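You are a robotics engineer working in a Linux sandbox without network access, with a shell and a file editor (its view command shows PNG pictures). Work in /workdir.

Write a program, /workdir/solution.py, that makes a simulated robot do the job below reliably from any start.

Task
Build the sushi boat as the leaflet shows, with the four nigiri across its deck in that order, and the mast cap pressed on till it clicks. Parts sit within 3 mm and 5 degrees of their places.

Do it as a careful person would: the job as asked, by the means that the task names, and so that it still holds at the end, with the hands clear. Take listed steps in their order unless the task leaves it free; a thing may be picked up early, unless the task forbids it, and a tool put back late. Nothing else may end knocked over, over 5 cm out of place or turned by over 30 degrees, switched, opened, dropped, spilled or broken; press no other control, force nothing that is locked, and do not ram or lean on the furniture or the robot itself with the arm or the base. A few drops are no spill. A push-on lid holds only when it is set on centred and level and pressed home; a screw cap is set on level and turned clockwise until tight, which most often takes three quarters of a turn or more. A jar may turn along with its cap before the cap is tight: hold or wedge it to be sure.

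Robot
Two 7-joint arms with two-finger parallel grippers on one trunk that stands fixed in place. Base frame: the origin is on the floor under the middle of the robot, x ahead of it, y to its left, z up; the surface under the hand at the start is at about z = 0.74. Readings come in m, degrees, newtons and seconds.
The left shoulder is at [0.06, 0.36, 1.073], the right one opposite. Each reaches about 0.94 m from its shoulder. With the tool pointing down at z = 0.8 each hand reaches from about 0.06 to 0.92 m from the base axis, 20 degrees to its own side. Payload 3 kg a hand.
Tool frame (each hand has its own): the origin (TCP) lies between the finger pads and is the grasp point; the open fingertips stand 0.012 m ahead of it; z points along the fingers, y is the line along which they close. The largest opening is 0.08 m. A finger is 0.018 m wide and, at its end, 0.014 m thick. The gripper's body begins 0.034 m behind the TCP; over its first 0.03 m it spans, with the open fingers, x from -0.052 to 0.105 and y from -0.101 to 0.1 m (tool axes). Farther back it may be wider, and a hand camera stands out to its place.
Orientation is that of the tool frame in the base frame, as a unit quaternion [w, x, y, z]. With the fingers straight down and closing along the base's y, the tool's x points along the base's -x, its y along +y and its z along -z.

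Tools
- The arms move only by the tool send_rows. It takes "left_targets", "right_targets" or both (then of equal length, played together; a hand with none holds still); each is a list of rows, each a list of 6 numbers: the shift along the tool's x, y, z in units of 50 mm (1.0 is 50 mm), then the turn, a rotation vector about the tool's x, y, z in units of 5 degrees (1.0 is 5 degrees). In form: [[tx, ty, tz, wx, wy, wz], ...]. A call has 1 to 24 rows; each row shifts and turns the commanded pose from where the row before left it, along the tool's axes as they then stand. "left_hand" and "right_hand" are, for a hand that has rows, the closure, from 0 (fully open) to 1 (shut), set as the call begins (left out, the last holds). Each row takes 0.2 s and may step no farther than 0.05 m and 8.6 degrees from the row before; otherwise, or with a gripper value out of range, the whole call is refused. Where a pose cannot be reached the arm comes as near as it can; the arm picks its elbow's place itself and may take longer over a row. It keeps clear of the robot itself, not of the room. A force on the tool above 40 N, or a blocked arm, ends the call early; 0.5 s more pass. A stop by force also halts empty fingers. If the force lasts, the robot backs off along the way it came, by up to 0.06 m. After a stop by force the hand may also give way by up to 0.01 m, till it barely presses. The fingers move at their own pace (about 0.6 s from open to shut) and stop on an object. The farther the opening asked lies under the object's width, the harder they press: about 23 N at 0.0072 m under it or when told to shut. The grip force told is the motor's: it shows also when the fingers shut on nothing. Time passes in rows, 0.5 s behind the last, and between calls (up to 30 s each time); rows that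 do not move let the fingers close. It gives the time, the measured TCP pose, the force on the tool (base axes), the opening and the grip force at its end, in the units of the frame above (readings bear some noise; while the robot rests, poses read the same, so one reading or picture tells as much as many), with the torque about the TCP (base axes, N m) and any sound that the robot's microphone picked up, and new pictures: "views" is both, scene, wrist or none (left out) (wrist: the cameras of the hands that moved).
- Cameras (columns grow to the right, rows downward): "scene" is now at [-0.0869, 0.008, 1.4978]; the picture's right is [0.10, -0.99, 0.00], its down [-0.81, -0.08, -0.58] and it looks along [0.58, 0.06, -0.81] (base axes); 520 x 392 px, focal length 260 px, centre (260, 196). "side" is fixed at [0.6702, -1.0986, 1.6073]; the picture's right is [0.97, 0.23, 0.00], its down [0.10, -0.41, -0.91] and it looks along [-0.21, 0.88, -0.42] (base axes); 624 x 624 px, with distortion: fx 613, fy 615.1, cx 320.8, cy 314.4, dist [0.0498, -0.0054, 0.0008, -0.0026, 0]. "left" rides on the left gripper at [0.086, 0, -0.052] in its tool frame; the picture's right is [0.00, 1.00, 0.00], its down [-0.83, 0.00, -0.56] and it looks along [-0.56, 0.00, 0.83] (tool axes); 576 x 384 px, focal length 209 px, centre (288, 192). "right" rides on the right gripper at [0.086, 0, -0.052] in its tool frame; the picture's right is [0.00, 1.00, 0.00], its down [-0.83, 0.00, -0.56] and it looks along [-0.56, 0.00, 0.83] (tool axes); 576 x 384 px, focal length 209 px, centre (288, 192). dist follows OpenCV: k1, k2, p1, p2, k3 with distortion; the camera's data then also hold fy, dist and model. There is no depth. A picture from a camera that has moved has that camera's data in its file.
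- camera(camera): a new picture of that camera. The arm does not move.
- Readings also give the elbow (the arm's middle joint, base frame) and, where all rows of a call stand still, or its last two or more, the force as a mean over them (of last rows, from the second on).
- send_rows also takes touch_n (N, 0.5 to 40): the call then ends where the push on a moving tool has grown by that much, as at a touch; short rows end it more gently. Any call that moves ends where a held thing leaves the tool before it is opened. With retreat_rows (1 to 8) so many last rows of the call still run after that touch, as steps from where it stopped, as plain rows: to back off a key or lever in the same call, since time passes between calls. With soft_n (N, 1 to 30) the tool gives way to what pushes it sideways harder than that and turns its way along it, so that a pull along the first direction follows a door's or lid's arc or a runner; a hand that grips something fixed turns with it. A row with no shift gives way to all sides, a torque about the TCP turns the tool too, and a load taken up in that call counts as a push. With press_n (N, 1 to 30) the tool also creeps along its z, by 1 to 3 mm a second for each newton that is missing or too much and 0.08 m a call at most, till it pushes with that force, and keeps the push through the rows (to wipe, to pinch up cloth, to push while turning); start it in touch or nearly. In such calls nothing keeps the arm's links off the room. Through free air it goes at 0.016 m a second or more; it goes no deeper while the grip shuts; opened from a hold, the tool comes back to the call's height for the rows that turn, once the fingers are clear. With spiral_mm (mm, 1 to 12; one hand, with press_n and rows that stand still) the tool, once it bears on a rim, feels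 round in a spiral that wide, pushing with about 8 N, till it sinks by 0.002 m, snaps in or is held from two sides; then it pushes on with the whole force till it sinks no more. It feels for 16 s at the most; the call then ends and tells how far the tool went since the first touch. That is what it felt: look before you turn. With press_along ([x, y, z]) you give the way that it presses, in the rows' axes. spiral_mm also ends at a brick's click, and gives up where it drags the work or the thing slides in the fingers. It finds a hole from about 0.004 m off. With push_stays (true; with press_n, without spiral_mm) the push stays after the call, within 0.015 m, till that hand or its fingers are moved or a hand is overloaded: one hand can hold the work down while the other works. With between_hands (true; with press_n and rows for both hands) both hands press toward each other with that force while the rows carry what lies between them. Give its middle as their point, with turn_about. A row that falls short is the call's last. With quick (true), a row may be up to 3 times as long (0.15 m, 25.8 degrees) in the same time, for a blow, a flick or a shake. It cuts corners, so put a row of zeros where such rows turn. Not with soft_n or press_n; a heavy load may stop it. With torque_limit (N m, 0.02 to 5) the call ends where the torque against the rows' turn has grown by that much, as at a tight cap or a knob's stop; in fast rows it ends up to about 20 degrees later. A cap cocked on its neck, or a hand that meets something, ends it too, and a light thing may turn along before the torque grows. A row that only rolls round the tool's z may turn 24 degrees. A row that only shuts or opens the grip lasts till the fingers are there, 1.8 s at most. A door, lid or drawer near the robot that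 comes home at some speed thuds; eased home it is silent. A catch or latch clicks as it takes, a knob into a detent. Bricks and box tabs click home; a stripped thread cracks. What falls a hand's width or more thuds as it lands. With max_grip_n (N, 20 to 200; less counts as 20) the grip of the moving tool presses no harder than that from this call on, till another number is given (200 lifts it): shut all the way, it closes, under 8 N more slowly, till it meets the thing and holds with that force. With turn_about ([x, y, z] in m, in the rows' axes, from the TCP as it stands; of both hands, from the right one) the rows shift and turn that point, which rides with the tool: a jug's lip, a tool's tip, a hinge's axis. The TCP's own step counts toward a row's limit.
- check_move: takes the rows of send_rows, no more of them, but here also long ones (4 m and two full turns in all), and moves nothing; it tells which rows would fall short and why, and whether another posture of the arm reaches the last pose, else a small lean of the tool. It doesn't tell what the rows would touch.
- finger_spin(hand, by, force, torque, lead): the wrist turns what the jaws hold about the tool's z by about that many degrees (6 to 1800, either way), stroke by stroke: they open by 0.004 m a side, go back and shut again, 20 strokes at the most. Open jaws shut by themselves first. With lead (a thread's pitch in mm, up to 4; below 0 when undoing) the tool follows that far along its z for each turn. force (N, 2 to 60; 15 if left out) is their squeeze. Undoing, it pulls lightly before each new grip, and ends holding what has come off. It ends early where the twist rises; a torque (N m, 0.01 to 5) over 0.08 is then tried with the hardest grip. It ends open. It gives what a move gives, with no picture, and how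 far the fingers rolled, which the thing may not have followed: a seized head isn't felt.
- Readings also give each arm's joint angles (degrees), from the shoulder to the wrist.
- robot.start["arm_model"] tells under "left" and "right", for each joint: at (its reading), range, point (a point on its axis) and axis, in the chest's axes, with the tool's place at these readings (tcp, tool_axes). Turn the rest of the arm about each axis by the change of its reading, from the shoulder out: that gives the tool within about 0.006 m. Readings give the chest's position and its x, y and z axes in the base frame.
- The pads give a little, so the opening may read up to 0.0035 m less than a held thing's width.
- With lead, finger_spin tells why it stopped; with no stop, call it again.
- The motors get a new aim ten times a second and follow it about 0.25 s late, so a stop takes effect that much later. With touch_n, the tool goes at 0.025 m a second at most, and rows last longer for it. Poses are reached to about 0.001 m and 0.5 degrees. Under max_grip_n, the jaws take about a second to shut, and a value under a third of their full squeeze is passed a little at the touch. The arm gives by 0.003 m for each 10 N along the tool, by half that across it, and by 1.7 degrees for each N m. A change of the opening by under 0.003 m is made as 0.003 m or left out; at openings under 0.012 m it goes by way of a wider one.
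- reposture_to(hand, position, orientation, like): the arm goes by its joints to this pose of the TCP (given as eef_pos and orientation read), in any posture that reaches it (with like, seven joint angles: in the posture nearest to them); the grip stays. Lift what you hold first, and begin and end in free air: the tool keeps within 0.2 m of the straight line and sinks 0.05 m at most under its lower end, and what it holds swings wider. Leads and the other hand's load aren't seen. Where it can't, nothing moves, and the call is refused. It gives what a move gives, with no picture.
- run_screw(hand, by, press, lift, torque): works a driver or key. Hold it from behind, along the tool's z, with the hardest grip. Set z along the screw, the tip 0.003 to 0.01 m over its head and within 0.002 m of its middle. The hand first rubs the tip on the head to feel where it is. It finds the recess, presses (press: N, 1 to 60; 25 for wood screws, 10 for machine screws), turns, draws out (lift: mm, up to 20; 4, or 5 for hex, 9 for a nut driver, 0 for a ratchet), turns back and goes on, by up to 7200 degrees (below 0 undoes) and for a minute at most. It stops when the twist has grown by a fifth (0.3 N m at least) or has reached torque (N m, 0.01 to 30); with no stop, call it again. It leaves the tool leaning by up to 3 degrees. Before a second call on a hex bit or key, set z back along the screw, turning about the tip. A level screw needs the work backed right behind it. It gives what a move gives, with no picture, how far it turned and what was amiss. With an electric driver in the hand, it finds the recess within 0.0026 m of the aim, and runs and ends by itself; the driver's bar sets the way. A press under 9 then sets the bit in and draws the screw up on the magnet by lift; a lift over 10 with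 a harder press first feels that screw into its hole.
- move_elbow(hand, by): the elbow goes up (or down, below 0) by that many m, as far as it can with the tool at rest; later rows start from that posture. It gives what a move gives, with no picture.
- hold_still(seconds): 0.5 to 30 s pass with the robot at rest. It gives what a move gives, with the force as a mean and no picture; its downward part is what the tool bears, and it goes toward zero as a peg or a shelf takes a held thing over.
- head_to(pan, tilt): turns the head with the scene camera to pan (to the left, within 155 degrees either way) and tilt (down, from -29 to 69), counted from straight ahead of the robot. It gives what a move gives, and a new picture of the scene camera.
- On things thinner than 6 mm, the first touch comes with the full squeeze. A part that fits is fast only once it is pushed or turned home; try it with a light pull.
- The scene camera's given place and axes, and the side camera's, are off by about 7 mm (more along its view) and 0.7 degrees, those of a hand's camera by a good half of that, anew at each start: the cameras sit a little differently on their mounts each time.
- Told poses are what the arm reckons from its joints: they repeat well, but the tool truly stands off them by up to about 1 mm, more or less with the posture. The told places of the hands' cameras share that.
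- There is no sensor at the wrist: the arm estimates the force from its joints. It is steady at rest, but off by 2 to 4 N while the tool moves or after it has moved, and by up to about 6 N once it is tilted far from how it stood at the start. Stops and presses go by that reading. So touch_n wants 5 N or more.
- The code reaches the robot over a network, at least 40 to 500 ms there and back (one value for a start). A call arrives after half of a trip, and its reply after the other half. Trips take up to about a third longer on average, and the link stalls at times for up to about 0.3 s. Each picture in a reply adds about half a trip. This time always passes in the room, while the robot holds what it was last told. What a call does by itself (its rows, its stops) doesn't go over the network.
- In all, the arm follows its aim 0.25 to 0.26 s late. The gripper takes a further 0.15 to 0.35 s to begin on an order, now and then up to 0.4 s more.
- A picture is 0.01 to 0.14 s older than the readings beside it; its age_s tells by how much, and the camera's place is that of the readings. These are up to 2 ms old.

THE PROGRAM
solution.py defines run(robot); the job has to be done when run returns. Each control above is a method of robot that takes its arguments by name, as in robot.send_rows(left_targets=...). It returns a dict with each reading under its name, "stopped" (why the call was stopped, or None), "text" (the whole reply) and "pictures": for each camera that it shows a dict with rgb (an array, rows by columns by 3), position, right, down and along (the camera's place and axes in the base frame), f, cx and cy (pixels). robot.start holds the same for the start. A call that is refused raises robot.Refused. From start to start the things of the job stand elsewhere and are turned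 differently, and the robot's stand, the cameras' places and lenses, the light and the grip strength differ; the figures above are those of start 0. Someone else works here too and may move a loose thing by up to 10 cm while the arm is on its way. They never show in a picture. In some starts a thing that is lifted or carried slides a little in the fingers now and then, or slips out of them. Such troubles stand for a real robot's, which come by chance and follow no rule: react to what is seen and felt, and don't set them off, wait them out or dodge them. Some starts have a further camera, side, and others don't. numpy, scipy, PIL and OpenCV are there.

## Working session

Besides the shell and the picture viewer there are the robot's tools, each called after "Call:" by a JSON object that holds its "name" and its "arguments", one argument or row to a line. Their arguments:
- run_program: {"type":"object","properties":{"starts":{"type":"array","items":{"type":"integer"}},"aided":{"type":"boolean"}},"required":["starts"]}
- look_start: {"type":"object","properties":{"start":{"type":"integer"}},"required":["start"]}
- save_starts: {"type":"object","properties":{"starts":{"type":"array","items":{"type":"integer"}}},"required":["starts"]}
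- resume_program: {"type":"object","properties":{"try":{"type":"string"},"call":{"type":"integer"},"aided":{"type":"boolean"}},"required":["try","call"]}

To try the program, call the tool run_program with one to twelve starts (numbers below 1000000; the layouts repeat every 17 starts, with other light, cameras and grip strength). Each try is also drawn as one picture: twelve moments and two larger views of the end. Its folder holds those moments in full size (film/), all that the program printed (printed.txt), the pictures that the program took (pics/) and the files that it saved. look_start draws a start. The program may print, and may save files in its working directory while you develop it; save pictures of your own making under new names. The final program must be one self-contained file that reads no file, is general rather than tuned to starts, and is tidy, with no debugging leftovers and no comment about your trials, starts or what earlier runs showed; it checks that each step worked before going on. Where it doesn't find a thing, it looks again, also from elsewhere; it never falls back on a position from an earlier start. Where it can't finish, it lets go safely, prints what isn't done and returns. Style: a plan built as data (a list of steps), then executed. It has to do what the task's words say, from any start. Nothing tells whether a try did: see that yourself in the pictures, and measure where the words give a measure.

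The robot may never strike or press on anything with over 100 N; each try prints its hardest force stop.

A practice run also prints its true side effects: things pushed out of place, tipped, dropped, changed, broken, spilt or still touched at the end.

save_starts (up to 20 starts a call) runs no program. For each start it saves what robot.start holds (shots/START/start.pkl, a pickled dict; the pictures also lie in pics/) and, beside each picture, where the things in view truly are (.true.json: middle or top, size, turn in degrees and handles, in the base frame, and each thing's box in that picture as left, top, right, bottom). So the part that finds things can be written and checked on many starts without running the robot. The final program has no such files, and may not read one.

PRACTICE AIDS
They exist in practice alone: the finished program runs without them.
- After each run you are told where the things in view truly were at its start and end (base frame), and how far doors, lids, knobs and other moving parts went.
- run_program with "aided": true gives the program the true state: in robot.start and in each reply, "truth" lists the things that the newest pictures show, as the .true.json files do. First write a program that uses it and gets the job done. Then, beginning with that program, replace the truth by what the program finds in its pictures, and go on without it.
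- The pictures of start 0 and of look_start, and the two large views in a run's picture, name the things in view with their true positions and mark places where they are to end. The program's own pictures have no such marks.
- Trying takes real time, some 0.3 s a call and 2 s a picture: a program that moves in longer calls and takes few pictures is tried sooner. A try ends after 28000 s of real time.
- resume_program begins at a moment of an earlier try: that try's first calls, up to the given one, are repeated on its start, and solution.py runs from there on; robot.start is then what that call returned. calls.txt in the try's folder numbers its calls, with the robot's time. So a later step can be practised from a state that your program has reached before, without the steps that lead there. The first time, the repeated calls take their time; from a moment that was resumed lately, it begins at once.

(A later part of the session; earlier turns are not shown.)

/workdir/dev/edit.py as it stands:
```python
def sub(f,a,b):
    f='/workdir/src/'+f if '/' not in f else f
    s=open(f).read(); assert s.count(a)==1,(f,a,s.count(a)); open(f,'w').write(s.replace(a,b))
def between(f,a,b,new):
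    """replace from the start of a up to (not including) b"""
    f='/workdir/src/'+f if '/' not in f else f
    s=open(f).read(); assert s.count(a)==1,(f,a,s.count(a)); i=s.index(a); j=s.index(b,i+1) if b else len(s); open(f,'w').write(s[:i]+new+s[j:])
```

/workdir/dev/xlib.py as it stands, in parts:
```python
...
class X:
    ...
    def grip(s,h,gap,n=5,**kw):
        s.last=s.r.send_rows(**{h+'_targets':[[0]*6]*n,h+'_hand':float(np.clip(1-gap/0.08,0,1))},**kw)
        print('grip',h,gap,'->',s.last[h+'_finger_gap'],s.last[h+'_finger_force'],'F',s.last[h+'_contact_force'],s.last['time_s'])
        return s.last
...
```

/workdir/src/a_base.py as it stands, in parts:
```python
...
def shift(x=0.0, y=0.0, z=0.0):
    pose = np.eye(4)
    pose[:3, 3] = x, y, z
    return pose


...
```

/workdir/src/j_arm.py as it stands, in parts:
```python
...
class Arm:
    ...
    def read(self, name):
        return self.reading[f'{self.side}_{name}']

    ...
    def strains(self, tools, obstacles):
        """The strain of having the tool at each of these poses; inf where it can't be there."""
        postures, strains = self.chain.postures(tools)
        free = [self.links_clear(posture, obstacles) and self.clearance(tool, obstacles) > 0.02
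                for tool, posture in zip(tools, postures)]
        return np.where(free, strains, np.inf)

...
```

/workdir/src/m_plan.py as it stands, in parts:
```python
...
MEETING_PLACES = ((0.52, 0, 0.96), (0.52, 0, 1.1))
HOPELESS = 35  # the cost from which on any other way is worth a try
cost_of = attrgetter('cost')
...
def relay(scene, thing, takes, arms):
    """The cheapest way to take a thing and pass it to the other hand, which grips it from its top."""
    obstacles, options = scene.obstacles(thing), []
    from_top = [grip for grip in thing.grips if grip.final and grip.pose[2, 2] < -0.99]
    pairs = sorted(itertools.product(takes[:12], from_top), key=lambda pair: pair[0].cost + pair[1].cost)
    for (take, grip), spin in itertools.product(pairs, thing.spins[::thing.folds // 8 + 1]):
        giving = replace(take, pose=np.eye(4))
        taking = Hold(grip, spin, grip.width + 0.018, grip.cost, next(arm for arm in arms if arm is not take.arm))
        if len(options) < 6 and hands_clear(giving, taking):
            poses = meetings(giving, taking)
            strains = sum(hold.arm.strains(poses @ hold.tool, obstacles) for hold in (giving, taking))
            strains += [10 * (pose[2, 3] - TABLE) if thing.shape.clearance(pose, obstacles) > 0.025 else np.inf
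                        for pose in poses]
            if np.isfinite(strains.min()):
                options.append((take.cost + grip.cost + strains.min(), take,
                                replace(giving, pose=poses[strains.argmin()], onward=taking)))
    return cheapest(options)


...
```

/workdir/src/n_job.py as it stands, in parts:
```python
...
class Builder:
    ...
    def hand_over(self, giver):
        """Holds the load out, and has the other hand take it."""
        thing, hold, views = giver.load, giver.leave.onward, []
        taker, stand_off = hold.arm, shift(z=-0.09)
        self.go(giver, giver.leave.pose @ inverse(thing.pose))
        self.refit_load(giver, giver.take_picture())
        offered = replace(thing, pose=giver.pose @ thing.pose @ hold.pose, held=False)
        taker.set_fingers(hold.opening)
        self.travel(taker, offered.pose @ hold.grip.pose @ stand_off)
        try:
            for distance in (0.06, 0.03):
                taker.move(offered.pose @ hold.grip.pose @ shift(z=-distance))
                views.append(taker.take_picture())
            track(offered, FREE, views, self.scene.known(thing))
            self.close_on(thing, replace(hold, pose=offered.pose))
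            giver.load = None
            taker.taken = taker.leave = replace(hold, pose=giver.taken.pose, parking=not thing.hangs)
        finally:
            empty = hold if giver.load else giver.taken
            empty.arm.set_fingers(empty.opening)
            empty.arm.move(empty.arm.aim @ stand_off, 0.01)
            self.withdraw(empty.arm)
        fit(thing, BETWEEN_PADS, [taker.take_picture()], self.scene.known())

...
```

```bash
cd /workdir; cat src/l_scene.py src/k_kit.py; cat dev/paper.py | head -150; cat dev/allp.sh dev/sum.sh
```

```text
# ---------------------------------------------------------------- what stands where

class Scene:
    def __init__(self):
        self.things = make_things()
        self.built = []
        self.ground = None

    def __getitem__(self, name):
        return self.things[name]

    def known(self, *without):
        return [thing for thing in self.things.values() if thing.pose is not None and thing not in without]

    def obstacles(self, *without):
        clouds = [apply(thing.pose, thing.shape.skin.points) for thing in self.known(*without) if not thing.held]
        return np.vstack([np.zeros((0, 3)), *clouds])

    def relocate(self, thing, pose):
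        """Gives a thing a new pose; what is built on the hull goes with the hull."""
        for part in self.built if thing is self['hull'] else []:
            part.pose = pose @ inverse(thing.pose) @ part.pose
        thing.pose = pose

    def as_built(self, thing):
        """A thing as it looks now, and the other things that are known."""
        if thing is not self['hull'] or not self.built:
            return thing, self.known(thing)
        solids = [Solid(apply(inverse(thing.pose) @ part.pose, solid.corners) / MM, solid.colour, solid.smooth, solid.drawn)
                  for part in [thing, *self.built] for solid in part.shape.solids]
        return replace(thing, shape=Shape(solids, thing.shape.lines, spacing=5)), self.known(thing, *self.built)

    def mark_ground(self):
        """The table is known to lie between the things that stand on it."""
        self.ground = ConvexHull(self.obstacles()[:, :2]).equations

    def on_ground(self, points, margin=0):
        return (points[:, :2] @ self.ground[:, :2].T + self.ground[:, 2]).max(axis=1) < -0.01 - margin

    def free_spots(self, thing, near):
        """Open places on the table, the best first."""
        grid = np.mgrid[0.3:0.72:0.015, -0.5:0.5:0.015].reshape(2, -1).T
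        grid = grid[self.on_ground(grid, 0.6 * thing.shape.radius)]
        room = cKDTree(self.obstacles(thing)[:, :2]).query(grid)[0]
        merit = np.minimum(room, 0.12) - 0.1 * np.linalg.norm(grid - near[:2], axis=1)
        spots = []
        for spot in grid[np.argsort(-merit)]:
            if all(np.linalg.norm(spot - other) > (0.09 if len(spots) < 5 else 0.04) for other in spots):
                spots.append(spot)
        return spots[:20]

    def parking_poses(self, thing, rest, spot):
        """Poses, all lying like rest, in which a thing can be left at a spot."""
        obstacles = self.obstacles(thing)
        for yaw in range(0, 360 if tilt_of(rest) else 180, 45):
            pose = shift(*spot) @ turn('z', yaw) @ rest
            pose = raised(pose, TABLE - thing.shape.lowest(pose))
            crowded_in = thing.shape.contains(apply(inverse(pose), obstacles), 0.015).any()
            if not crowded_in and self.on_ground(apply(pose, thing.shape.corners)).all():
                yield pose


# ---------------------------------------------------------------- the kit

NIGIRI = ('tuna', 'omelette', 'prawn', 'mackerel')
RAILINGS = ('railing', 'other railing')
SAIL_ON_STAND = shift(-8 * MM, 45 * MM, 26 * MM)
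MAST_IN_STAND = shift(30 * MM, -40 * MM, 4 * MM)
STAND_DEPTH = 24


@dataclass(eq=False)
class Grip:
    """The tool's pose in the frame of a thing, and the thing's width between the fingers."""
    pose: np.ndarray
    width: float
    cost: float = 0
    final: bool = True  # good for building the thing in, not just for moving it


def grips(point, width, leans=(0,), roll=0, yaw=0, short=0, twist=0, cost=0, final=True):
    """Grips on a point (mm): from above but for a roll and a lean to either side, and stopping short by some mm."""
    above = shift(*np.multiply(point, MM)) @ turn('x', roll) @ turn('z', yaw)
    return [Grip(above @ turn('y', lean) @ POINT_DOWN @ turn('z', twist) @ shift(z=-short * MM), width * MM, cost, final)
            for lean in sorted({*leans, *np.negative(leans)})]


def railing_grips():
    places = ((0, 22, 0), (0, 28, 1), (-35, 24, 2), (35, 24, 2), (-72, 30, 2), (72, 30, 2))
    choices = [grip for x, z, cost in places for grip in grips((x, 0, z), 12, (0, 15, 30), cost=cost, final=abs(x) < 50)]
    for x, yaw in itertools.product((-70, -35, 35, 70), (0, 180)):
        choices += grips((x, 0, 12.5), 25, roll=90, yaw=yaw, short=7.5, cost=abs(x) / 35, final=False)
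    for x in (-70, -35, 35, 70):
        choices += grips((x, 0, 2), 12, [165], cost=abs(x) / 35, final=False)
    return choices


def cabin_grips():
    return (grips((0, 0, 27), 44, (0, 15, 30)) + grips((0, 0, 25), 44, (38, 52, 60), short=7, cost=3)
            + grips((0, 0, 21), 44, (75, 90, 128, 142, 160, 180), short=7, cost=3, final=False))


def roof_grips():
    return (grips((0, 0, 13.3), 54) + grips((0, 0, 15), 54, [15], cost=4)
            + grips((-14, 0, 13.3), 54, cost=2) + grips((14, 0, 13.3), 54, cost=2)
            + grips((0, 0, 5), 54, (130, 150, 180), cost=2, final=False))


def sail_grips():
    """Lying flat, the sail is too wide for the fingers except at the tips of its spars."""
    choices = grips((0, 0, 83), 14, (0, 15))
    for x, z, yaw in itertools.product((-52.8, -52, 52, 52.8), (4.15, 81.85), (0, 180)):
        choices += grips((x, 0, z), 8.3, roll=90, yaw=yaw, short=6.5, cost=abs(x) - 50, final=False)
    return choices


def nigiri_grips():
    ends = (0, 0, 16.3)
    choices = grips(ends, 60, (0, 10, 20), short=1) + grips(ends, 60, (0, 10, 20, 30), short=5, cost=1.5)
    choices += grips(ends, 60, (35, 45, 55), short=5, cost=2) + grips(ends, 60, (45, 55, 65, 75, 90), short=8, final=False)
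    choices += grips(ends, 60, (125, 135, 145, 165, 180), short=8, cost=2, final=False)
    for y, short in itertools.product((0, -10, 10), (0, 6)):
        choices += grips((0, y, 21), 27, (0, 20, 40), yaw=90, short=short, cost=abs(y) / 4 + short / 6, final=False)
    return choices


def cap_grips():
    middle = (0, 0, 14)
    choices = grips(middle, 18.4, (0, 90), short=5.5) + grips(middle, 18.4, (75, 105), short=6.5, cost=1)
    choices += grips(middle, 18.4, (45, 60), short=7.5, cost=2)
    for twist, z in itertools.product((-60, -30, 0, 30, 60, 90), (9, 14, 19)):
        choices += grips((0, 0, z), 27 if twist else 18.4, (60, 75, 90, 105, 120), short=7, twist=twist,
                         cost=1 + abs(twist) / 30 + abs(z - 14) / 5, final=False)
    return choices


def make_things():
    upright, on_side, on_face, upside_down = np.eye(4), turn('y', 90), turn('x', 90), turn('y', 180)
    things = [
        Thing('hull', hull_shape(), sharpness=0.15),  # till the cameras are calibrated
        Thing('leaflet', leaflet_shape(), sharpness=0.55),
        Thing('slate', slate_shape(), folds=2),
        Thing('stand', stand_shape()),
        Thing('deck', deck_shape(), folds=2, rests=[upright],
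              grips=grips((100.3, 0, 26), 7.8, yaw=90) + grips((100.3, 0, 26), 7.8, yaw=-90)),
        *(Thing(name, railing_shape(), folds=2, rests=[upright], falls=[upside_down, on_face],
                grips=railing_grips()) for name in RAILINGS),
        Thing('cabin', cabin_shape(), folds=4, rests=[upright], falls=[upside_down, turn('y', 153.4), on_side],
              grips=cabin_grips()),
        Thing('roof', roof_shape(), folds=4, rests=[upright], falls=[turn('y', 139)], grips=roof_grips()),
        *(Thing(name, nigiri_shape(name), folds=2, rests=[upright, on_side], falls=[upside_down], soft=True,
                grips=nigiri_grips()) for name in NIGIRI),
        Thing('mast', mast_shape(), folds=4, rests=[turn('y', 88)], hangs=True, sharpness=0.3,
              grips=grips((0, 0, 158), 8, (0, 15)) + grips((0, 0, 110), 8, (60, 75, 90), short=4.5, cost=7)),
        Thing('sail', sail_shape(), folds=2, falls=[upright, on_face], hangs=True, grips=sail_grips()),
        Thing('cap', cap_shape(), folds=72, rests=[turn('y', 85), upright], grips=cap_grips(), sharpness=0.17),
    ]
    return {thing.name: thing for thing in things}
"""dry runs of the whole plan on a paper robot with perfect sight: paper.py P_MOVE P_DROP seed..."""
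exec(open('/workdir/dev/lib.py').read()); exec(open('/workdir/dev/why.py').read()); DBG=[]
import types, traceback
P_MOVE,P_DROP=map(float,sys.argv[1:3]); OUT=[]; G={}
class Refused(Exception): pass
class Paper:
    Refused=Refused
    def __init__(s,start):
        s.start=start; s.r={k:v for k,v in start.items() if k!='pictures'}; s.calls=0
        s.ch={h:Chain(start['arm_model'][h],from_axes(start['chest position'],start['chest axes'])) for h in ('left','right')}
        s.cmd={h:qpose(start,h) for h in s.ch}
    def put(s,h,j):
        T=s.ch[h].forward(j)[0][0]
        s.r=dict(s.r,**{h+'_joint angles':j/DEG,h+'_eef_pos':T[:3,3],h+'_orientation':np.roll(Rotation.from_matrix(T[:3,:3]).as_quat(),1),'stopped':None}); s.calls+=1; return s.r
    def send_rows(s,**k):
        h='left' if 'left_targets' in k else 'right'; j=np.array(s.r[h+'_joint angles'])*DEG; last=s.cmd[h]
        for n,row in enumerate(k[h+'_targets']):
            s.cmd[h]=s.cmd[h]@from_vector(np.array(row)*ROW_UNITS)
            if apart(last,s.cmd[h])[0]>0.03 or n==len(k[h+'_targets'])-1: j=s.ch[h].solve(s.cmd[h][None],[j],relax=0,rounds=8)[0][0]; last=s.cmd[h]
        if h+'_hand' in k: s.r=dict(s.r,**{h+'_finger_gap':max(0.08*(1-k[h+'_hand']),G.get('width',0))})
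        return s.put(h,j)
    def reposture_to(s,hand,position,orientation,like):
        j=np.array(like)*DEG; s.cmd[hand]=s.ch[hand].forward(j)[0][0]; return s.put(hand,j)
def scatter(b,thing,centre,radius,rests):
    S=b.scene; obs=S.obstacles(thing)
    for _ in range(300):
        rest=rests[R.integers(len(rests))]; d=R.normal(size=2); d*=radius*R.uniform(.3,1)/np.linalg.norm(d)
        p=turn('z',R.uniform(0,360))@rest if rest is not None else thing.pose
        p=shift(*(centre[:2]+d-apply(p,thing.shape.middle)[:2]))@p; p=raised(p,TABLE-thing.shape.lowest(p)); m=apply(p,thing.shape.middle)
        if 0.26<m[0]<0.8 and abs(m[1])<0.58 and not thing.shape.contains(apply(inverse(p),obs[:,:]*[1,1,0]+[0,0,m[2]]),0.003).any(): thing.pose=p; return
class Fake(Builder):
    def survey(b,step): b.scene.mark_ground()
    def locate(b,thing,views,near=UP,radius=np.inf):
        if thing in G['lost']:
            scatter(b,thing,G['lost'].pop(thing),0.12,thing.rests); OUT.append('drop %s t%.0f'%(thing.name,tilt_of(thing.pose)))
        elif thing.grips and not thing.hangs and thing not in b.scene.built and R.random()<P_MOVE and G.get('stuck') is not thing:
            scatter(b,thing,thing.middle,0.1,[None]); OUT.append('move '+thing.name)
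        return True
    def refit(b,*a): return True
    def refit_base(b,*a): pass
    def follow_load(b,arm,view): return arm.load not in G['lost']
    def gone(b,*a): return False
    def in_place(b,step,arm,views):
        t=b.scene[step.part]; g=b.goal(step); good=np.linalg.norm((t.pose-g)[:3,3])<0.004
        b.scene.built=[p for p in b.scene.built if p is not t]+[t]*bool(good)
        if good: t.pose=g
        return good
    def close_on(b,thing,hold):
        G['width']=hold.grip.width; Builder.close_on(b,thing,hold); G['width']=0; G['picks']+=1
    def grasp(b,thing,hold,depth):
        Builder.grasp(b,thing,hold,depth)
        if R.random()<P_DROP and thing.name!='deck':
            G['lost'][thing]=hold.tool[:3,3] if R.random()<.5 else hold.arm.leave.pose[:3,3]; raise Setback('dropped')
    def lower(b,arm,pose,depth=0,push=6):
        home=pose@inverse(arm.load.pose); arm.settle(raised(home,(depth+4)*MM)); arm.move(home,0.002); return True
    def travel(b,arm,goal):
        try: Builder.travel(b,arm,goal)
        except Setback:
            others=[o.body() for o in b.arms if o is not arm and not o.at_home]
            OUT.append('\n   WHY %s %s'%(sys._getframe(2).f_code.co_name,why(arm,goal,np.vstack([b.scene.obstacles(),*others])))); raise
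    def hand_over(b,g): OUT.append('relay'); Builder.hand_over(b,g)
    def pull_out(b,t):
        OUT.append('pull '+t.name); st={n:(x.pose,x.held) for n,x in b.scene.things.items()}
        try: Builder.pull_out(b,t)
        except Setback:
            pickle.dump((st,t.name,b.scene.ground),open('/tmp/stuck%d.pk'%G['seed'],'wb')); G['stuck']=t; raise
Arm.take_picture=lambda a:None; Arm.feels=lambda a,f=0:not a.load or a.load not in G['lost']
Arm.squeeze_gently=lambda a,w,o:a.set_fingers(w)
def _press(a,f): a.sounds+='snap'
Arm.press=_press; _move=Arm.move
Arm.move=lambda a,g,stride=.03,touch=None,rest=2:_move(a,g,stride,touch,rest) and sys._getframe(1).f_code.co_name!='attempt'
fit=adjust=track=lambda *a:1
_print=print
def print(*a):
    if a[-1].__str__()!='dropped': OUT.append('['+' '.join(map(str,a)).replace('Setback: ','')[:110]+']')
def one(seed):
    global R
    s=seed%17; R=np.random.default_rng(seed); D=pickle.load(open(f'/workdir/data/s{s}.pkl','rb')); F=pickle.load(open(f'/workdir/data/found{s}.pk','rb'))
    OUT.clear(); G.clear(); G.update(lost={},picks=0,seed=seed); rb=Paper(D['start']); b=Fake(rb); t0=time.process_time()
    for n,p in F['poses'].items(): b.scene[n].pose=p
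    ok=True
    for step in PLAN:
        try: (Fake.survey if step.action is Builder.survey else step.action)(b,step)
        except Setback as e:
            OUT.append('STOPPED at %s: %s'%(step,e)); ok=False
            pickle.dump(({n:(t.pose,t.held) for n,t in b.scene.things.items()},rb.r),open(f'/tmp/paper{seed}.pk','wb')); break
        except Exception: OUT.append(traceback.format_exc()[-700:]); ok=False; break
    b.let_go()
    out=[x if n==1 else x+'*%d'%n for x,n in ((k,len(list(g))) for k,g in itertools.groupby(OUT))]
    _print(seed,'L%d'%s,'ok' if ok else 'FAIL','picks',G['picks'],'cpu%.0f'%(time.process_time()-t0),'; '.join(out[:14]+out[14:][-2:]),flush=True)
if __name__=='__main__':
    for seed in sys.argv[3:]: one(int(seed))
export OMP_NUM_THREADS=1 OPENBLAS_NUM_THREADS=1
(python dev/paper.py $1 $2 $(seq $3 2 $4) > /tmp/pa.txt 2>&1 & python dev/paper.py $1 $2 $(seq $(($3+1)) 2 $4) > /tmp/pb.txt 2>&1; wait); cat /tmp/pa.txt /tmp/pb.txt | cut -c1-300
# sum.sh RUN: the noteworthy lines of each log
for d in /workdir/runs/$1_start*; do echo "== $d $(grep -c 'IN PLACE' $d/log.txt) placed, pecks $(grep -o 'pecks [0-9]*' $d/log.txt | cut -d' ' -f2 | tr '\n' ' ')"; egrep "SLID|REJECTED|NOT |shows False|REFUSED|lowered False|TRUTH|thud" $d/log.txt | sed -E 's/ yaw[^ ]* tilt[^ ]*//g' | cut -c1-${2:-130} | head -${3:-14}; done
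```

```bash
cd /workdir; pkill -f paper.py; export OMP_NUM_THREADS=1 OPENBLAS_NUM_THREADS=1
python - <<'E'
exec(open('dev/edit.py').read())
sub('m_plan.py',"""            strains = sum(hold.arm.strains(poses @ hold.tool, obstacles) for hold in (giving, taking))
""","""            strains = sum(hold.arm.strains(poses @ hold.tool @ way, obstacles) / 2
                          for hold in (giving, taking) for way in (np.eye(4), STAND_OFF))
""")
sub('m_plan.py',"""HOPELESS = 35""","""STAND_OFF = shift(z=-0.09)  # of a hand that is about to take a thing over or has just given it up
HOPELESS = 35""")
sub('n_job.py',"""        taker, stand_off = hold.arm, shift(z=-0.09)
""","""        taker = hold.arm
""")
sub('n_job.py',"hold.grip.pose @ stand_off)","hold.grip.pose @ STAND_OFF)")
sub('n_job.py',"empty.arm.aim @ stand_off, 0.01)","empty.arm.aim @ STAND_OFF, 0.01)")
E
cat dev/lib.py | head -30; cat dev/log.py; cat dev/drop.py; timeout 500 python dev/paper.py 0.15 0.08 38
```

```text
"""dev helpers: load the sources and the survey data"""
import sys,pickle,time,glob,os
FILES=sorted(glob.glob('/workdir/src/*.py'))
for f in FILES: exec(compile(open(f).read(),f,'exec'))
np.set_printoptions(precision=2,suppress=True,linewidth=200)
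STARTS=sorted(int(os.path.basename(f)[1:-4]) for f in glob.glob('/workdir/data/s*.pkl'))
def qpose(r,h):
    q=r[h+'_orientation']; T=shift(*r[h+'_eef_pos']); T[:3,:3]=Rotation.from_quat([q[1],q[2],q[3],q[0]]).as_matrix(); return T
def load_survey(s):
    D=pickle.load(open(f'/workdir/data/s{s}.pkl','rb')); st=D['start']
    cams={h:Camera(Lens(st['pictures'][h]),inverse(qpose(st,h))@camera_pose(st['pictures'][h])) for h in ('left','right')}
    views=[View(cams[h],p['rgb'],camera_pose(p)@inverse(cams[h].nominal),o) for h,p,o in D['log']]
    return D,cams,views
def draw(views,things,out,cols=3,scale=1.0,scene=None,focus=None,size=(300,300)):
    ims=[]
    for i,v in enumerate(views):
        im=cv2.resize((255*(v.rgb[...,::-1]/255.)**0.8).astype('u1'),None,fx=scale,fy=scale,interpolation=cv2.INTER_CUBIC)
        n=0
        for t in things:
            ix=v.edges_of(t,scene if scene is not None else things)
            if len(ix)<4: continue
            px=v.lens.project(apply(v.frame(t)@t.pose,t.shape.edges.points[ix])); w=Trace(t,v,ix).match(3)[1]
            if t is focus: n=len(ix)
            for p,ww in zip(px,w): cv2.circle(im,tuple(np.round(((p+.5)*scale-.5)*8).astype(int)),5,(0,255,0) if ww>0.08 else (255,0,255),-1,cv2.LINE_AA,3)
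        if focus is not None:
            if not n: continue
            c=v.lens.project(apply(v.frame(focus),focus.middle))*scale; im=cv2.getRectSubPix(im,size,(round(c[0])+.5,round(c[1])+.5))
        im=np.ascontiguousarray(im[::-1,::-1]); cv2.putText(im,str(i),(5,20),0,0.6,(0,255,255),2); ims.append(im)
    while len(ims)%cols: ims.append(ims[0]*0)
    im=np.vstack([np.hstack(ims[i:i+cols]) for i in range(0,len(ims),cols)])


# ---- development logging (not part of the final program)
import pickle, time, traceback
DBG = []
LOG = []
REC = []
SEEN = {}
NOW = {'truth': None, 't': 0}
def note(*a):
    LOG.append('%6.1f ' % NOW['t'] + ' '.join(str(x) for x in a))
def vec(v):
    return '[' + ' '.join('%.1f' % x for x in v) + ']'
TN = {'hull': 'boat hull', 'deck': 'bamboo deck', 'cabin': 'boat cabin', 'roof': 'cabin roof', 'railing': 'boat railing', 'other railing': 'boat railing',
      'mast': 'boat mast', 'sail': 'boat sail', 'cap': 'mast cap', 'slate': 'sushi slate', 'leaflet': 'sushi boat leaflet', **{n: n + ' nigiri' for n in NIGIRI}}
def vs_truth(thing, pose):
    m = apply(pose, thing.shape.middle)
    c = [t for t in NOW['truth'] or [] if t['name'] == TN.get(thing.name)]
    if not c:
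        return ''
    t = min(c, key=lambda t: np.linalg.norm(m - t['centre']))
    d = (m - t['centre']) / MM
    if thing.name == 'hull':
        d[2] = (pose[2, 3] - 0.792) / MM
    per = 360 / min(thing.folds, 4)
    return 'err' + vec(d) + ' yaw%.1f tilt%.0f/%s' % ((np.arctan2(pose[1, 0], pose[0, 0]) / DEG - t['yaw'] + per / 2) % per - per / 2, tilt_of(pose), t.get('tilt'))
class Spy:
    def __init__(self, robot):
        self.r = robot; self.start = robot.start; self.Refused = robot.Refused; self.n = 0
    def __getattr__(self, name):
        def call(**k):
            self.n += 1
            try:
                rep = getattr(self.r, name)(**k)
            except self.Refused as e:
                note('REFUSED', name, str(e)[:150]); raise
            NOW['t'] = rep.get('time_s', NOW['t']); NOW['call'] = self.n
            if k.get('views'):
                NOW['truth'] = rep.get('truth')
                busy = [TN.get(a.load.name) for a in NOW['b'].arms if a.load] + [NOW.get('last')]
                NOW['last'] = busy[0]
                for t in NOW['truth'] or []:
                    was = SEEN.get(t['name'])
                    if was and t['name'] not in busy and t['name'] != 'boat railing' and np.linalg.norm(np.subtract(was, t['centre'])) > 0.0025:
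                        note('TRUTH', t['name'], 'moved', vec(np.subtract(t['centre'], was) / MM))
                    SEEN[t['name']] = t['centre']
            if rep.get('stopped') and 'as much as was asked' not in rep['stopped'] or rep.get('heard'):
                side = 'left' if 'left_targets' in k or k.get('hand') == 'left' else 'right'
                note('  stop:', str(rep.get('stopped'))[:60], 'heard', rep.get('heard'), 'F', vec(rep[side + '_contact_force']))
            return rep
        return call
def wrap(cls, name, before=None, after=None):
    f = getattr(cls, name)
    def g(*a, **k):
        if before: before(*a, **k)
        r = f(*a, **k)
        if after: after(r, *a, **k)
        return r
    setattr(cls, name, g)
VIEWS = []
def _pic(v, arm, *a):
    v.k = len(VIEWS); VIEWS.append(dict(side=arm.side, jpg=cv2.imencode('.png', v.rgb)[1], tool=v.tool, told=camera_pose(arm.reading['pictures'][arm.side]), read=arm.pose, opening=arm.opening, truth=NOW['truth'], t=NOW['t'], call=NOW.get('call')))
wrap(Arm, 'take_picture', after=_pic)
_track = track
def track(thing, slack, views, scene):
    p = thing.pose; s0 = edge_support(thing, views, scene); s = _track(thing, slack, views, scene); NOW['fit'] = (p, thing.pose, s, s0); return s
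def state(b):
    return {n: (t.pose, t.held) for n, t in b.scene.things.items()}
def _refit0(b, thing, slack, views):
    REC.append(dict(kind='refit', name=thing.name, slack=slack, views=[v.k for v in views], state=state(b)))
def delta(thing, p, q):
    return vec(np.r_[(apply(q @ inverse(p), thing.at(p).pivot) - thing.at(p).pivot) / MM, to_vector(q @ inverse(p))[3:] / DEG])
def _refit(r, b, thing, slack, views):
    p, q, s, s0 = NOW['fit']; REC[-1]['result'] = (q, s)
    note(' #%d' % (len(REC) - 1), thing.name, 'held' * thing.held, '%.2f>%.2f' % (s0, s), '' if r else 'REJECTED', delta(thing, p, q), vs_truth(thing, views[-1].tool @ p if thing.held else q))
wrap(Builder, 'refit', _refit0, _refit)
def _load0(b, arm, view):
    NOW['prior'] = arm.load.pose
    REC.append(dict(kind='load', name=arm.load.name, views=[view.k], state=state(b), ref=NOW['ref']))
def _load(r, b, arm, view):
    thing = arm.load; p = NOW['prior']; REC[-1]['result'] = (thing.pose, 0); took = thing.pose is not p
    note(' #%d' % (len(REC) - 1), thing.name, 'ASKEW gap%.1f' % (arm.opening / MM) * (not r), 'held %.2f' % edge_support(thing.at(p), [view], b.scene.known()), vs_truth(thing, view.tool @ p),
         *(['SLID %.2f' % edge_support(thing, [view], b.scene.known()), delta(thing, p, thing.pose), vs_truth(thing, view.tool @ thing.pose)] if took else []))
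wrap(Builder, 'follow_load', _load0, _load)
wrap(Arm, 'squeeze_gently', after=lambda r, a, *x: note('  squeezed', '%.1f/%.1f' % (a.opening / MM, a.read('finger_force'))))
def _spot0(b, thing, views, *a):
    DBG.clear(); NOW['was'] = thing.pose
    REC.append(dict(kind='spot', name=thing.name, args=a, views=[v.k for v in views], state=state(b)))
def _spot(r, b, thing, views, *a):
    d = [x for x in DBG if x[1] is thing.pose]; REC[-1]['result'] = (thing.pose if r else None, 0)
    mv = np.linalg.norm(thing.middle - thing.at(NOW['was']).middle) / MM if r and NOW['was'] is not None else 0
    note(' #%d spot' % (len(REC) - 1), thing.name, len(views), 'views', ('ratio%.2f sup%.2f moved%.0f ' % (d[0][2] / d[0][3], d[0][4], mv) + vs_truth(thing, thing.pose)) if r else 'NOT FOUND')
    if mv > 12: print('moved:', thing.name, round(mv), 'at', NOW['t'])
wrap(Builder, 'spot', _spot0, _spot)
wrap(Builder, 'approach', lambda b, t, h: note('APPROACH', t.name, h.arm.side, 'cost%.1f' % h.cost, 'w%.0f open%.0f' % (h.grip.width / MM, h.opening / MM), 'lean%.0f' % (180 - tilt_of(h.tool)), vec(h.grip.pose[:3, 3] / MM), 'call', NOW.get('call')))
wrap(Builder, 'grasp', lambda b, t, h, d: (note('GRASP', t.name), NOW.update(ref=len(VIEWS) + 1)), lambda r, b, t, h, d: note('  gap%.1f force%.1f' % (h.arm.opening / MM, h.arm.read('finger_force')), 'in hand', delta(t, inverse(h.grip.pose), t.pose)))
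wrap(Builder, 'park', lambda b, a, *x: note('PARK', a.load.name))
wrap(Builder, 'insert', lambda b, a, s: note('INSERT', s.part, 'call', NOW.get('call')))
wrap(Builder, 'search', lambda b, t, *x: note('SEARCH', t.name))
wrap(Builder, 'lower', lambda b, *x: NOW.update(pecks=len(SETTLE)), lambda r, b, a, p, *x: note('  lowered', r, 'pecks', len(SETTLE) - NOW['pecks'], 'at', vec(to_vector(inverse(p) @ a.pose @ a.load.pose) / FIT_UNITS)))
wrap(Builder, 'shows', after=lambda r, b, t, *v: note('  shows', r, 'v%d %.2f col%.3f' % (v[-1].k, edge_support(t, v, b.scene.known()), Search(t, v, b.scene.known(t)).scores(t.pose[None])[0][0] / len(v))))
wrap(Arm, 'move', lambda a, *x, **k: NOW.update(f0=a.read('contact_force')), lambda r, a, g, *x, **k: r or note('  touch', vec((a.pose - g)[:3, 3] / MM), 'F', vec(NOW['f0']), vec(a.read('contact_force'))))
wrap(Builder, 'line_up', after=lambda r, b, a, s, sp: a.load.hangs and note('  lined up', delta(a.load, inverse(a.taken.grip.pose), a.load.pose), vs_truth(a.load, a.pose @ a.load.pose)))
wrap(Builder, 'recover', lambda b: note('RECOVER'))
def _rel(b, a, o):
    note('RELEASE', a.load.name, 'F', vec(a.read('contact_force')))
wrap(Builder, 'release', _rel)
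wrap(Builder, 'in_place', after=lambda r, b, s, *x: note('IN PLACE' if r else 'NOT IN PLACE', s.part))
wrap(Arm, 'press', after=lambda r, a, f: note('press', f, vec(a.pose[:3, 3] / MM), a.sounds))
def _settle0(a, goal):
    NOW['n0'] = NOW.get('call')
wrap(Arm, 'settle', _settle0, lambda r, a, goal: SETTLE.append((NOW['call'] - NOW['n0'], *to_vector(inverse(goal) @ a.pose) / FIT_UNITS)))
SETTLE = []
_print = print
def print(*a):
    note('PRINT', *a); _print('%.0f' % NOW['t'], *a)
_Builder_init = Builder.__init__
def _init(b, robot):
    _Builder_init(b, robot); NOW['b'] = b
Builder.__init__ = _init
_run = run
def run(robot):
    t0 = time.process_time()
    try:
        _run(Spy(robot))
    except Exception:
        _print(traceback.format_exc()[-1200:])
    finally:
        b = NOW['b']
        open('log.txt', 'w').write('\n'.join(LOG) + '\n')
        start = {k: v for k, v in robot.start.items() if k != 'pictures'}
        for k in range(0, len(VIEWS), 60):
            pickle.dump(VIEWS[k:k + 60], open('views%02d.pkl' % (k // 60), 'wb'))
        pickle.dump(dict(rec=REC, settle=SETTLE, start=start, cams={a.side: (a.camera.nominal, a.camera.mount) for a in b.arms}, end=state(b)), open('rec.pkl', 'wb'))
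        _print('cpu %.0f s, %d pictures' % (time.process_time() - t0, len(VIEWS)))
wrap(Builder, 'hand_over', lambda b, g: note('HAND OVER', g.load.name, g.side, 'call', NOW.get('call')), lambda r, b, g: note('  handed', *[(a.load.name, delta(a.load, inverse(a.taken.grip.pose), a.load.pose), vs_truth(a.load, a.pose @ a.load.pose)) for a in b.arms if a.load]))
wrap(Builder, 'close_on', lambda b, t, h: t.held and note('  offered', vs_truth(t, h.pose)))
wrap(Builder, 'pull_out', lambda b, t: note('PULL OUT', t.name, 'call', NOW.get('call')))
wrap(Builder, 'shed', lambda b, a: note('SHED', a.load.name, 'gap%.1f' % (a.opening / MM)))
wrap(Builder, 'undone', lambda b, s: note('INSPECT call', NOW.get('call')), lambda r, b, s: note('UNDONE', [x.part for x in r]))


# ---- practice drops (development only)
DROPS = {'railing': ('x', 45, 0.02, 1), 'tuna': ('y', 110, 0.05, 0), 'prawn': ('y', 100, 0.08, 0), 'mast': ('y', 25, 0.004, 0)}
_grasp = Builder.grasp
def _drop(b, thing, hold, depth):
    _grasp(b, thing, hold, depth)
    if thing.name not in DROPS:
        return
    axis, angle, height, near = DROPS.pop(thing.name); arm = hold.arm; obs = b.scene.obstacles(); hull = b.scene['hull'].pose
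    spots = b.scene.free_spots(thing, arm.aim[:3, 3])[:3]; yaws = range(0, 360, 45)
    if near:
        half = {'railing': 0.028, 'cabin': 0.036, 'roof': 0.036, 'cap': 0.02}.get(thing.name, 0.03)
        spots = sorted((apply(hull, (x, s * (0.076 + half), 0))[:2] for s in (1, -1) for x in (0, 0.04, -0.04)), key=lambda p: p[0])
        yaws = np.arctan2(hull[1, 0], hull[0, 0]) / DEG + np.array([0, 180])
    for spot in spots:
        for h in (0, 0.02, 0.04, 0.06, 0.09, 0.12):
            for yaw, sign in itertools.product(yaws, (1, -1)):
                p = turn('z', yaw) @ turn(axis, sign * angle); p = shift(*(np.r_[spot, 0] - apply(p, thing.shape.middle))) @ p
                if thing.name == 'cap': p = shift(*spot) @ turn('z', yaw) @ turn('y', tilt_of(hold.pose))
                p = raised(p, TABLE + height + h - thing.shape.lowest(p)); tool = p @ inverse(thing.pose)
                if arm.clearance(tool, obs, 0.08) > 0.01 and arm.can_reach(tool, obs):
                    b.go(arm, tool); note('DEV DROP', thing.name, h); arm.set_fingers(FULLY_OPEN); arm.send([STILL] * 5)
                    raise Setback('practice drop of ' + thing.name)
    note('DEV no drop', thing.name)
Builder.grasp = _drop
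38 L4 ok picks 19 cpu113 drop other railing t180; pull other railing; relay; move other railing; move roof; drop prawn t180; move prawn*2; move mackerel
```

```bash
cd /workdir; cat src/a_base.py src/b_shape.py src/c_edges.py src/c_hues.py
```

```text
"""Builds the sushi boat with two arms, guided by the cameras on the hands.

Each part is a small solid model. Colour proposes where a part may lie, and fitting the model's edges
to the pictures gives its pose. Grips and paths are chosen by trying them against all the models.
"""
import itertools
from collections import Counter
from collections.abc import Callable
from contextlib import suppress
from dataclasses import dataclass, field, replace
from functools import cached_property, lru_cache
from operator import attrgetter, itemgetter

import cv2
import numpy as np
from scipy.linalg import block_diag
from scipy.ndimage import gaussian_filter1d
from scipy.spatial import ConvexHull, cKDTree
from scipy.spatial.transform import Rotation

MM = 0.001
DEG = np.pi / 180
TABLE = 0.74
UP = np.array([0.0, 0.0, 1.0])
RANDOM = np.random.default_rng(0)


class Setback(Exception):
    """A step cannot go on as planned."""


# ---------------------------------------------------------------- poses (4 x 4 matrices)

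def shift(x=0.0, y=0.0, z=0.0):
    pose = np.eye(4)
    pose[:3, 3] = x, y, z
    return pose


def turn(axis, degrees):
    pose = np.eye(4)
    pose[:3, :3] = Rotation.from_euler(axis, degrees, degrees=True).as_matrix()
    return pose


def from_axes(position, axes):
    pose = shift(*position)
    pose[:3, :3] = Rotation.from_matrix(np.array(axes).T).as_matrix()
    return pose


def from_vector(vector):
    """The pose given by a shift and a rotation vector."""
    pose = shift(*vector[:3])
    pose[:3, :3] = Rotation.from_rotvec(vector[3:]).as_matrix()
    return pose


def to_vector(pose):
    return np.r_[pose[:3, 3], Rotation.from_matrix(pose[:3, :3]).as_rotvec()]


def inverse(pose):
    result = np.eye(4)
    result[:3, :3] = pose[:3, :3].T
    result[:3, 3] = -pose[:3, :3].T @ pose[:3, 3]
    return result


def apply(pose, points):
    return np.asarray(points) @ pose[:3, :3].T + pose[:3, 3]


def apart(first, second):
    """Distance (m) and angle (degrees) between two poses."""
    vector = to_vector(inverse(first) @ second)
    return np.linalg.norm(vector[:3]), np.linalg.norm(vector[3:]) / DEG


def line(start, end, stride, swing):
    """Poses from start to end, both included, in steps of at most stride (m) and swing (degrees)."""
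    distance, angle = apart(start, end)
    count = int(np.ceil(max(distance / stride, angle / swing, 1)))
    vector = to_vector(inverse(start) @ end)
    return [start @ from_vector(vector * k / count) for k in range(count + 1)]


def raised(pose, height):
    return shift(z=height) @ pose


def tilt_of(pose):
    return np.arccos(np.clip(pose[2, 2], -1, 1)) / DEG


def unit(vectors):
    vectors = np.asarray(vectors, float)
    return vectors / np.maximum(np.linalg.norm(vectors, axis=-1, keepdims=True), 1e-12)


POINT_DOWN = turn('y', 180)


# ---------------------------------------------------------------- shapes (unions of convex solids, sizes in mm)

class Solid:
    """A convex solid. A smooth one shows only its outline, one that isn't drawn shows no edges at all."""

    def __init__(self, corners, colour=None, smooth=False, drawn=True):
        self.corners = np.array(corners, float) * MM
        self.colour, self.smooth, self.drawn = colour, smooth, drawn
        self.hull = ConvexHull(self.corners)
        first = np.unique(np.round(self.hull.equations * [1, 1, 1, 100], 4), axis=0, return_index=True)[1]
        self.planes = self.hull.equations[first]
        self.middle = (self.corners.min(axis=0) + self.corners.max(axis=0)) / 2
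        self.radius = np.linalg.norm(self.corners - self.middle, axis=1).max()

    def edges(self):
        """The ends of each edge and the normals of the faces on its two sides."""
        normals = self.hull.equations[:, :3]
        for face, neighbours in enumerate(self.hull.neighbors):
            for k, other in enumerate(neighbours):
                if self.drawn and other > face and normals[face] @ normals[other] < 0.9995:
                    yield *self.corners[np.delete(self.hull.simplices[face], k)], normals[face], normals[other]

    def surface(self, spacing):
        """Points all over the faces, each followed by its normal."""
        rows = []
        for triangle, plane in zip(self.corners[self.hull.simplices], self.hull.equations):
            count = int(np.linalg.norm(triangle - np.roll(triangle, 1, axis=0), axis=1).max() / spacing * 1.5) + 1
            i, j = np.nonzero(np.add.outer(np.arange(count + 1), np.arange(count + 1)) <= count)
            points = np.c_[i, j, count - i - j] / count @ triangle
            rows.append(np.c_[points, np.tile(plane[:3], (len(points), 1))])
        rows = np.vstack(rows)
        return rows[np.unique(np.round(rows * np.repeat([1 / spacing, 1], 3)), axis=0, return_index=True)[1]]

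    def hides(self, points, eye):
        """Which of the lines from the points to the eye pass through the solid."""
        hidden = np.zeros(len(points), bool)
        near = passes_near(points, eye, self.middle, self.radius)
        if near.any():
            start = points[near] @ self.planes[:, :3].T + self.planes[:, 3] + 0.05 * MM
            end = self.planes[:, :3] @ eye + self.planes[:, 3]
            crossing = start / np.where(np.abs(start - end) < 1e-12, 1e-12, start - end)
            enter = np.where(start > end, crossing, 0).max(axis=1, initial=0)
            leave = np.where(start <= end, crossing, 1).min(axis=1, initial=1)
            hidden[near] = (enter < leave) & ~((start > 0) & (end > 0)).any(axis=1)
        return hidden


def passes_near(points, eye, middle, radius):
    offset = middle - eye
    return offset @ offset - (unit(points - eye) @ offset) ** 2 < radius ** 2


def ring(half_x, half_y, z, x=0.0, y=0.0):
    return [(x + i * half_x, y + j * half_y, z) for i, j in ((1, 1), (-1, 1), (-1, -1), (1, -1))]


def block(half_x, half_y, bottom, top, x=0.0, y=0.0):
    return ring(half_x, half_y, bottom, x, y) + ring(half_x, half_y, top, x, y)


def prism(outline, *heights):
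    return [(x, y, z) for x, y in outline for z in heights]


def lathe(profile, x=0.0, y=0.0):
    angles = np.arange(16) * np.pi / 8
    return [(x + r * np.cos(a), y + r * np.sin(a), z) for r, z in profile for a in angles]


def mirrored(half):
    return half + [(x, -y) for x, y in half[::-1]]


def loop(points):
    return list(zip(points, points[1:] + points[:1]))


class Edges:
    """Points along the edges of a shape, with their directions."""

    def __init__(self, shape):
        edges = [(*edge, solid.smooth) for solid in shape.solids for edge in solid.edges()]
        edges += [(np.array(start) * MM, np.array(end) * MM, UP, UP, False) for start, end in shape.lines]
        rows = []
        for number, (start, end, left, right, smooth) in enumerate(edges):
            count = max(1, int(np.linalg.norm(end - start) / (shape.spacing / 2)))
            for fraction in (np.arange(count) + 0.5) / count:
                rows.append([*(start + fraction * (end - start)), *unit(end - start), *left, *right,
                             smooth and left @ right > 0.6, left is right, number])
        rows = np.array(rows)
        rows = rows[(rows[:, 13] > 0) | self.exposed(shape, rows[:, :3], rows[:, 3:6], rows[:, 6:9])]
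        self.points, self.tangents, self.left, self.right = (rows[:, k:k + 3] for k in (0, 3, 6, 9))
        self.rounded, self.painted, self.numbers = rows[:, 12] > 0, rows[:, 13] > 0, rows[:, 14]

    @staticmethod
    def exposed(shape, points, tangents, normals):
        """False where an edge of one solid is buried in another or flush with it."""
        angles = (np.arange(48)[:, None] + 0.5) * np.pi / 24
        circle = normals[:, None] * np.cos(angles) + np.cross(tangents, normals)[:, None] * np.sin(angles)
        filled = (shape.depth(points[:, None] + 0.2 * MM * circle) < 1e-9).sum(axis=1)
        return (filled != 24) & (filled < 44)

    def facing(self, eye):
        """Which of the points can show as an edge from the eye."""
        rays = eye - self.points
        left, right = (self.left * rays).sum(axis=1) > 0, (self.right * rays).sum(axis=1) > 0
        return np.where(self.rounded, left != right, left | right | self.painted)


class Skin:
    """Points on the surface of a shape, with their normals and colours."""

    def __init__(self, shape):
        parts = [solid.surface(shape.spacing) for solid in shape.solids]
        rows = np.vstack(parts)
        colours = np.repeat([solid.colour or '' for solid in shape.solids], [len(part) for part in parts])
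        outside = shape.depth(rows[:, :3] + 0.3 * MM * rows[:, 3:]) > 0
        self.points, self.normals, self.colours = rows[outside, :3], rows[outside, 3:], colours[outside]


class Shape:
    def __init__(self, solids, lines=(), spacing=3.0):
        self.solids, self.lines, self.spacing = solids, lines, spacing * MM
        self.corners = np.vstack([solid.corners for solid in solids])
        self.low, self.high = self.corners.min(axis=0), self.corners.max(axis=0)
        self.middle = (self.low + self.high) / 2
        self.radius = np.linalg.norm(self.corners - self.middle, axis=1).max()
        self.planes = np.vstack([solid.planes for solid in solids])
        self.starts = np.cumsum([0] + [len(solid.planes) for solid in solids[:-1]])

    @cached_property
    def edges(self):
        return Edges(self)

    @cached_property
    def skin(self):
        return Skin(self)

    @cached_property
    def probes(self):
        """Indices of a few hundred points of the skin whose colours stand out from the table."""
        index = np.flatnonzero(~np.isin(self.skin.colours, ['', 'walnut', 'cloth']))
        return np.random.default_rng(0).permutation(index)[:240]

    def depth(self, points):
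        """How far points are outside the shape (a lower bound), negative inside."""
        batches = np.array_split(points.reshape(-1, 3), points.size // 12000 + 1)
        heights = (batch @ self.planes[:, :3].T + self.planes[:, 3] for batch in batches)
        depths = [np.maximum.reduceat(height, self.starts, axis=1).min(axis=1) for height in heights]
        return np.concatenate(depths).reshape(points.shape[:-1])

    def contains(self, points, margin):
        inside = ((points > self.low - margin) & (points < self.high + margin)).all(axis=-1)
        inside[inside] = self.depth(points[inside]) < margin
        return inside

    def hides(self, points, eye):
        hidden = np.zeros(len(points), bool)
        near = passes_near(points, eye, self.middle, self.radius)
        if near.any():
            hidden[near] = np.any([solid.hides(points[near], eye) for solid in self.solids], axis=0)
        return hidden

    def lowest(self, pose):
        return apply(pose, self.corners)[:, 2].min()

    def clearance(self, pose, obstacles, limit=0.03):
        """The distance, up to the limit, from the shape at this pose to the table and to a cloud of points."""
        local = apply(inverse(pose), obstacles)
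        near = local[((local > self.low - limit) & (local < self.high + limit)).all(axis=1)]
        return min(self.depth(near).min() if len(near) else limit, self.lowest(pose) - TABLE + MM, limit)


# ---------------------------------------------------------------- fitting edges to pictures

def sample(image, pixels):
    """The image at sub-pixel places (an array whose last axis is column, row)."""
    flat = pixels.reshape(-1, 2).astype(np.float32)
    padded = np.vstack([flat, np.zeros((-len(flat) % 1000 + 1000, 2), np.float32)]).reshape(-1, 1000, 2)
    values = cv2.remap(image, padded[..., 0], padded[..., 1], cv2.INTER_LINEAR, borderMode=cv2.BORDER_REPLICATE)
    return values.reshape(-1, *image.shape[2:])[:len(flat)].reshape(*pixels.shape[:-1], *image.shape[2:])


class Lens:
    def __init__(self, picture):
        self.focal = picture['f']
        self.centre = np.array([picture['cx'], picture['cy']]) - 0.5
        self.size = np.array(picture['rgb'].shape[1::-1])

    def project(self, points):
        """Pixels of points that are given in the camera's frame."""
        return self.centre + self.focal * points[..., :2] / np.maximum(points[..., 2:], 1e-3)

    def covers(self, points, border=4):
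        pixels = self.project(points)
        return (points[..., 2] > 0.02) & ((pixels > border) & (pixels < self.size - 1 - border)).all(axis=-1)


def edge_normals(points, tangents, lens):
    pixels = lens.project(points)
    along = unit(lens.project(points + 1e-4 * tangents) - pixels)
    return pixels, np.c_[-along[:, 1], along[:, 0]]


def crowded(pixels, normals, numbers):
    """Which edge points have another edge running so close by that the two blur together."""
    result = np.zeros(len(pixels), bool)
    first, second = cKDTree(pixels).query_pairs(4.0, output_type='ndarray').T
    across = np.abs(((pixels[first] - pixels[second]) * normals[first]).sum(axis=1))
    close = ((numbers[first] != numbers[second]) & (across > 0.35) & (across < 2.6)
             & (np.abs((normals[first] * normals[second]).sum(axis=1)) > 0.9))
    result[first[close]] = result[second[close]] = True
    return result


def contrasts(image, pixels, normals, reach, span):
    """The step in colour along each normal, at every half pixel within reach. Lines narrower than span don't count."""
    extra = int(np.clip(round(span - 1.5), 0, 6))
    offsets = np.arange(-2 * reach - 1.5 - extra, 2 * reach + 1.6 + extra) / 2
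    along = np.c_[normals[:, 1], -normals[:, 0]]
    places = pixels[:, None] + offsets[:, None] * normals[:, None]
    profile = sum(sample(image, places + aside * along[:, None]) for aside in (-1.2, 0, 1.2)) / 3
    wide = profile[:, 3 + 2 * extra:] - profile[:, :-3 - 2 * extra]
    narrow = (profile[:, 3:] - profile[:, :-3])[:, extra:extra + wide.shape[1]]
    return np.sqrt(np.clip(np.einsum('ijk,ijk->ij', narrow, wide), 0, 2 * np.einsum('ijk,ijk->ij', narrow, narrow)))


def likeliest_edges(profiles, reach):
    """For each profile of contrast: the offset to the likeliest edge, and its contrast."""
    offsets = np.arange(-reach, reach + 0.1, 0.5)
    before, middle, after = profiles[:, :-2], profiles[:, 1:-1], profiles[:, 2:]
    peaks = np.where((middle >= before) & (middle > after), middle, 0)
    best = np.arange(len(peaks)), (peaks * np.exp(-0.5 * (offsets / (0.7 * reach)) ** 2)).argmax(axis=1)
    bend = np.minimum(before[best] - 2 * middle[best] + after[best], -1e-9)
    fine = np.clip(0.25 * (before[best] - after[best]) / bend, -0.25, 0.25)
    return offsets[best[1]] + fine, peaks[best]


def pixel_slopes(points, normals, lens):
    """How far an edge moves across itself (pixels) per shift of its points in the camera's frame."""
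    sideways = (normals * points[:, :2]).sum(axis=1) / points[:, 2]
    return np.c_[normals, -sideways] * lens.focal / points[:, 2:]


# ---------------------------------------------------------------- colours

PALETTE = {
    'table': '231812 3d2b24 503930 55423e 664c42 725b57 6f656c 8f828e',
    'walnut': '221109 342628 543a30 6e5855 9b92a1',
    'pine': '77634a 9f886f bba994 c3ab8b e0c8ac dfcfc1 f8e6cc',
    'oak': '412413 7d5b41 9d765d a98b7f c6aeb2',
    'green': '5d6a3f 60753b 78904e 819878 8ea663 a6bdaa',
    'blue': '101220 29283e 1b2c59 343f6a 2c4a8c 7d91cc',
    'red': '5b110e 76322e 9a2521 a93b3c 9f5f6d dcb6d4',
    'tuna': '801922 782b2e a72733 bb384b b65465 b77e91',
    'prawn': '8d5450 b17674 d8786f de9898 e9b3ba f1cdd9',
    'omelette': '382004 5e3c06 8a5c06 b4840c 826828 c2a026 c0a347 eecf41 fcec73 ebde99',
    'mackerel': '4d5c75 637494 748bb2 889abb 98b1da bbd2f4',
    'rice': '7a7a83 98989e aeb2c3 c8c8cc eef1f8',
    'cloth': '882423 999398 b4b0b8 ccc9d2 eef1f8',
    'paper': '64646c 7a6d58 80736c 9c8e88 969aaa b2b2be ccd1e4 eef1f8',
    'slate': '303440 3f4659 484a57 545d73 78829f',
    'brass': '361c09 462803 6b4817 977845 a07c24 e8cc70 fff6dc',
}


def tone(rgb):
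    """Colours as points in a space in which one unit is about what a material varies by."""
    logs = np.log(rgb + 16.0)
    chroma = logs[:, :2] - logs[:, 1:]
    size = np.linalg.norm(chroma, axis=1, keepdims=True) / 0.4 + 1e-6
    chroma = chroma * np.arcsinh(size) / size
    return np.c_[chroma @ [1, 1] / 0.12, chroma @ [1, -1] / 0.07, logs.mean(axis=1) / 0.17]


@lru_cache(maxsize=None)
def likelihoods(material=None):
    """How well each of 64 x 64 x 64 colours suits the material, or any material."""
    if not material:
        return sum(likelihoods(name) for name in PALETTE)
    swatches = tone(np.array([list(bytes.fromhex(code)) for code in PALETTE[material].split()]))
    colours = tone(np.indices((64, 64, 64)).reshape(3, -1).T * 4 + 2)
    fits = sum((1 + ((colours - swatch) ** 2).sum(axis=1) / 6) ** -4.5 for swatch in swatches)
    return (fits / len(swatches)).astype(np.float32)


def odds(material, instead, codes):
    """How far each of these colours speaks for the material (up to 1) or against it (down to -1)."""
    own = likelihoods(material)[codes]
    rivals = likelihoods(instead)[codes] + 0.04 * (likelihoods()[codes] - own)
    return np.clip(np.log(own / (rivals + 3e-4) + 1e-9) / 2, -1, 1)
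```

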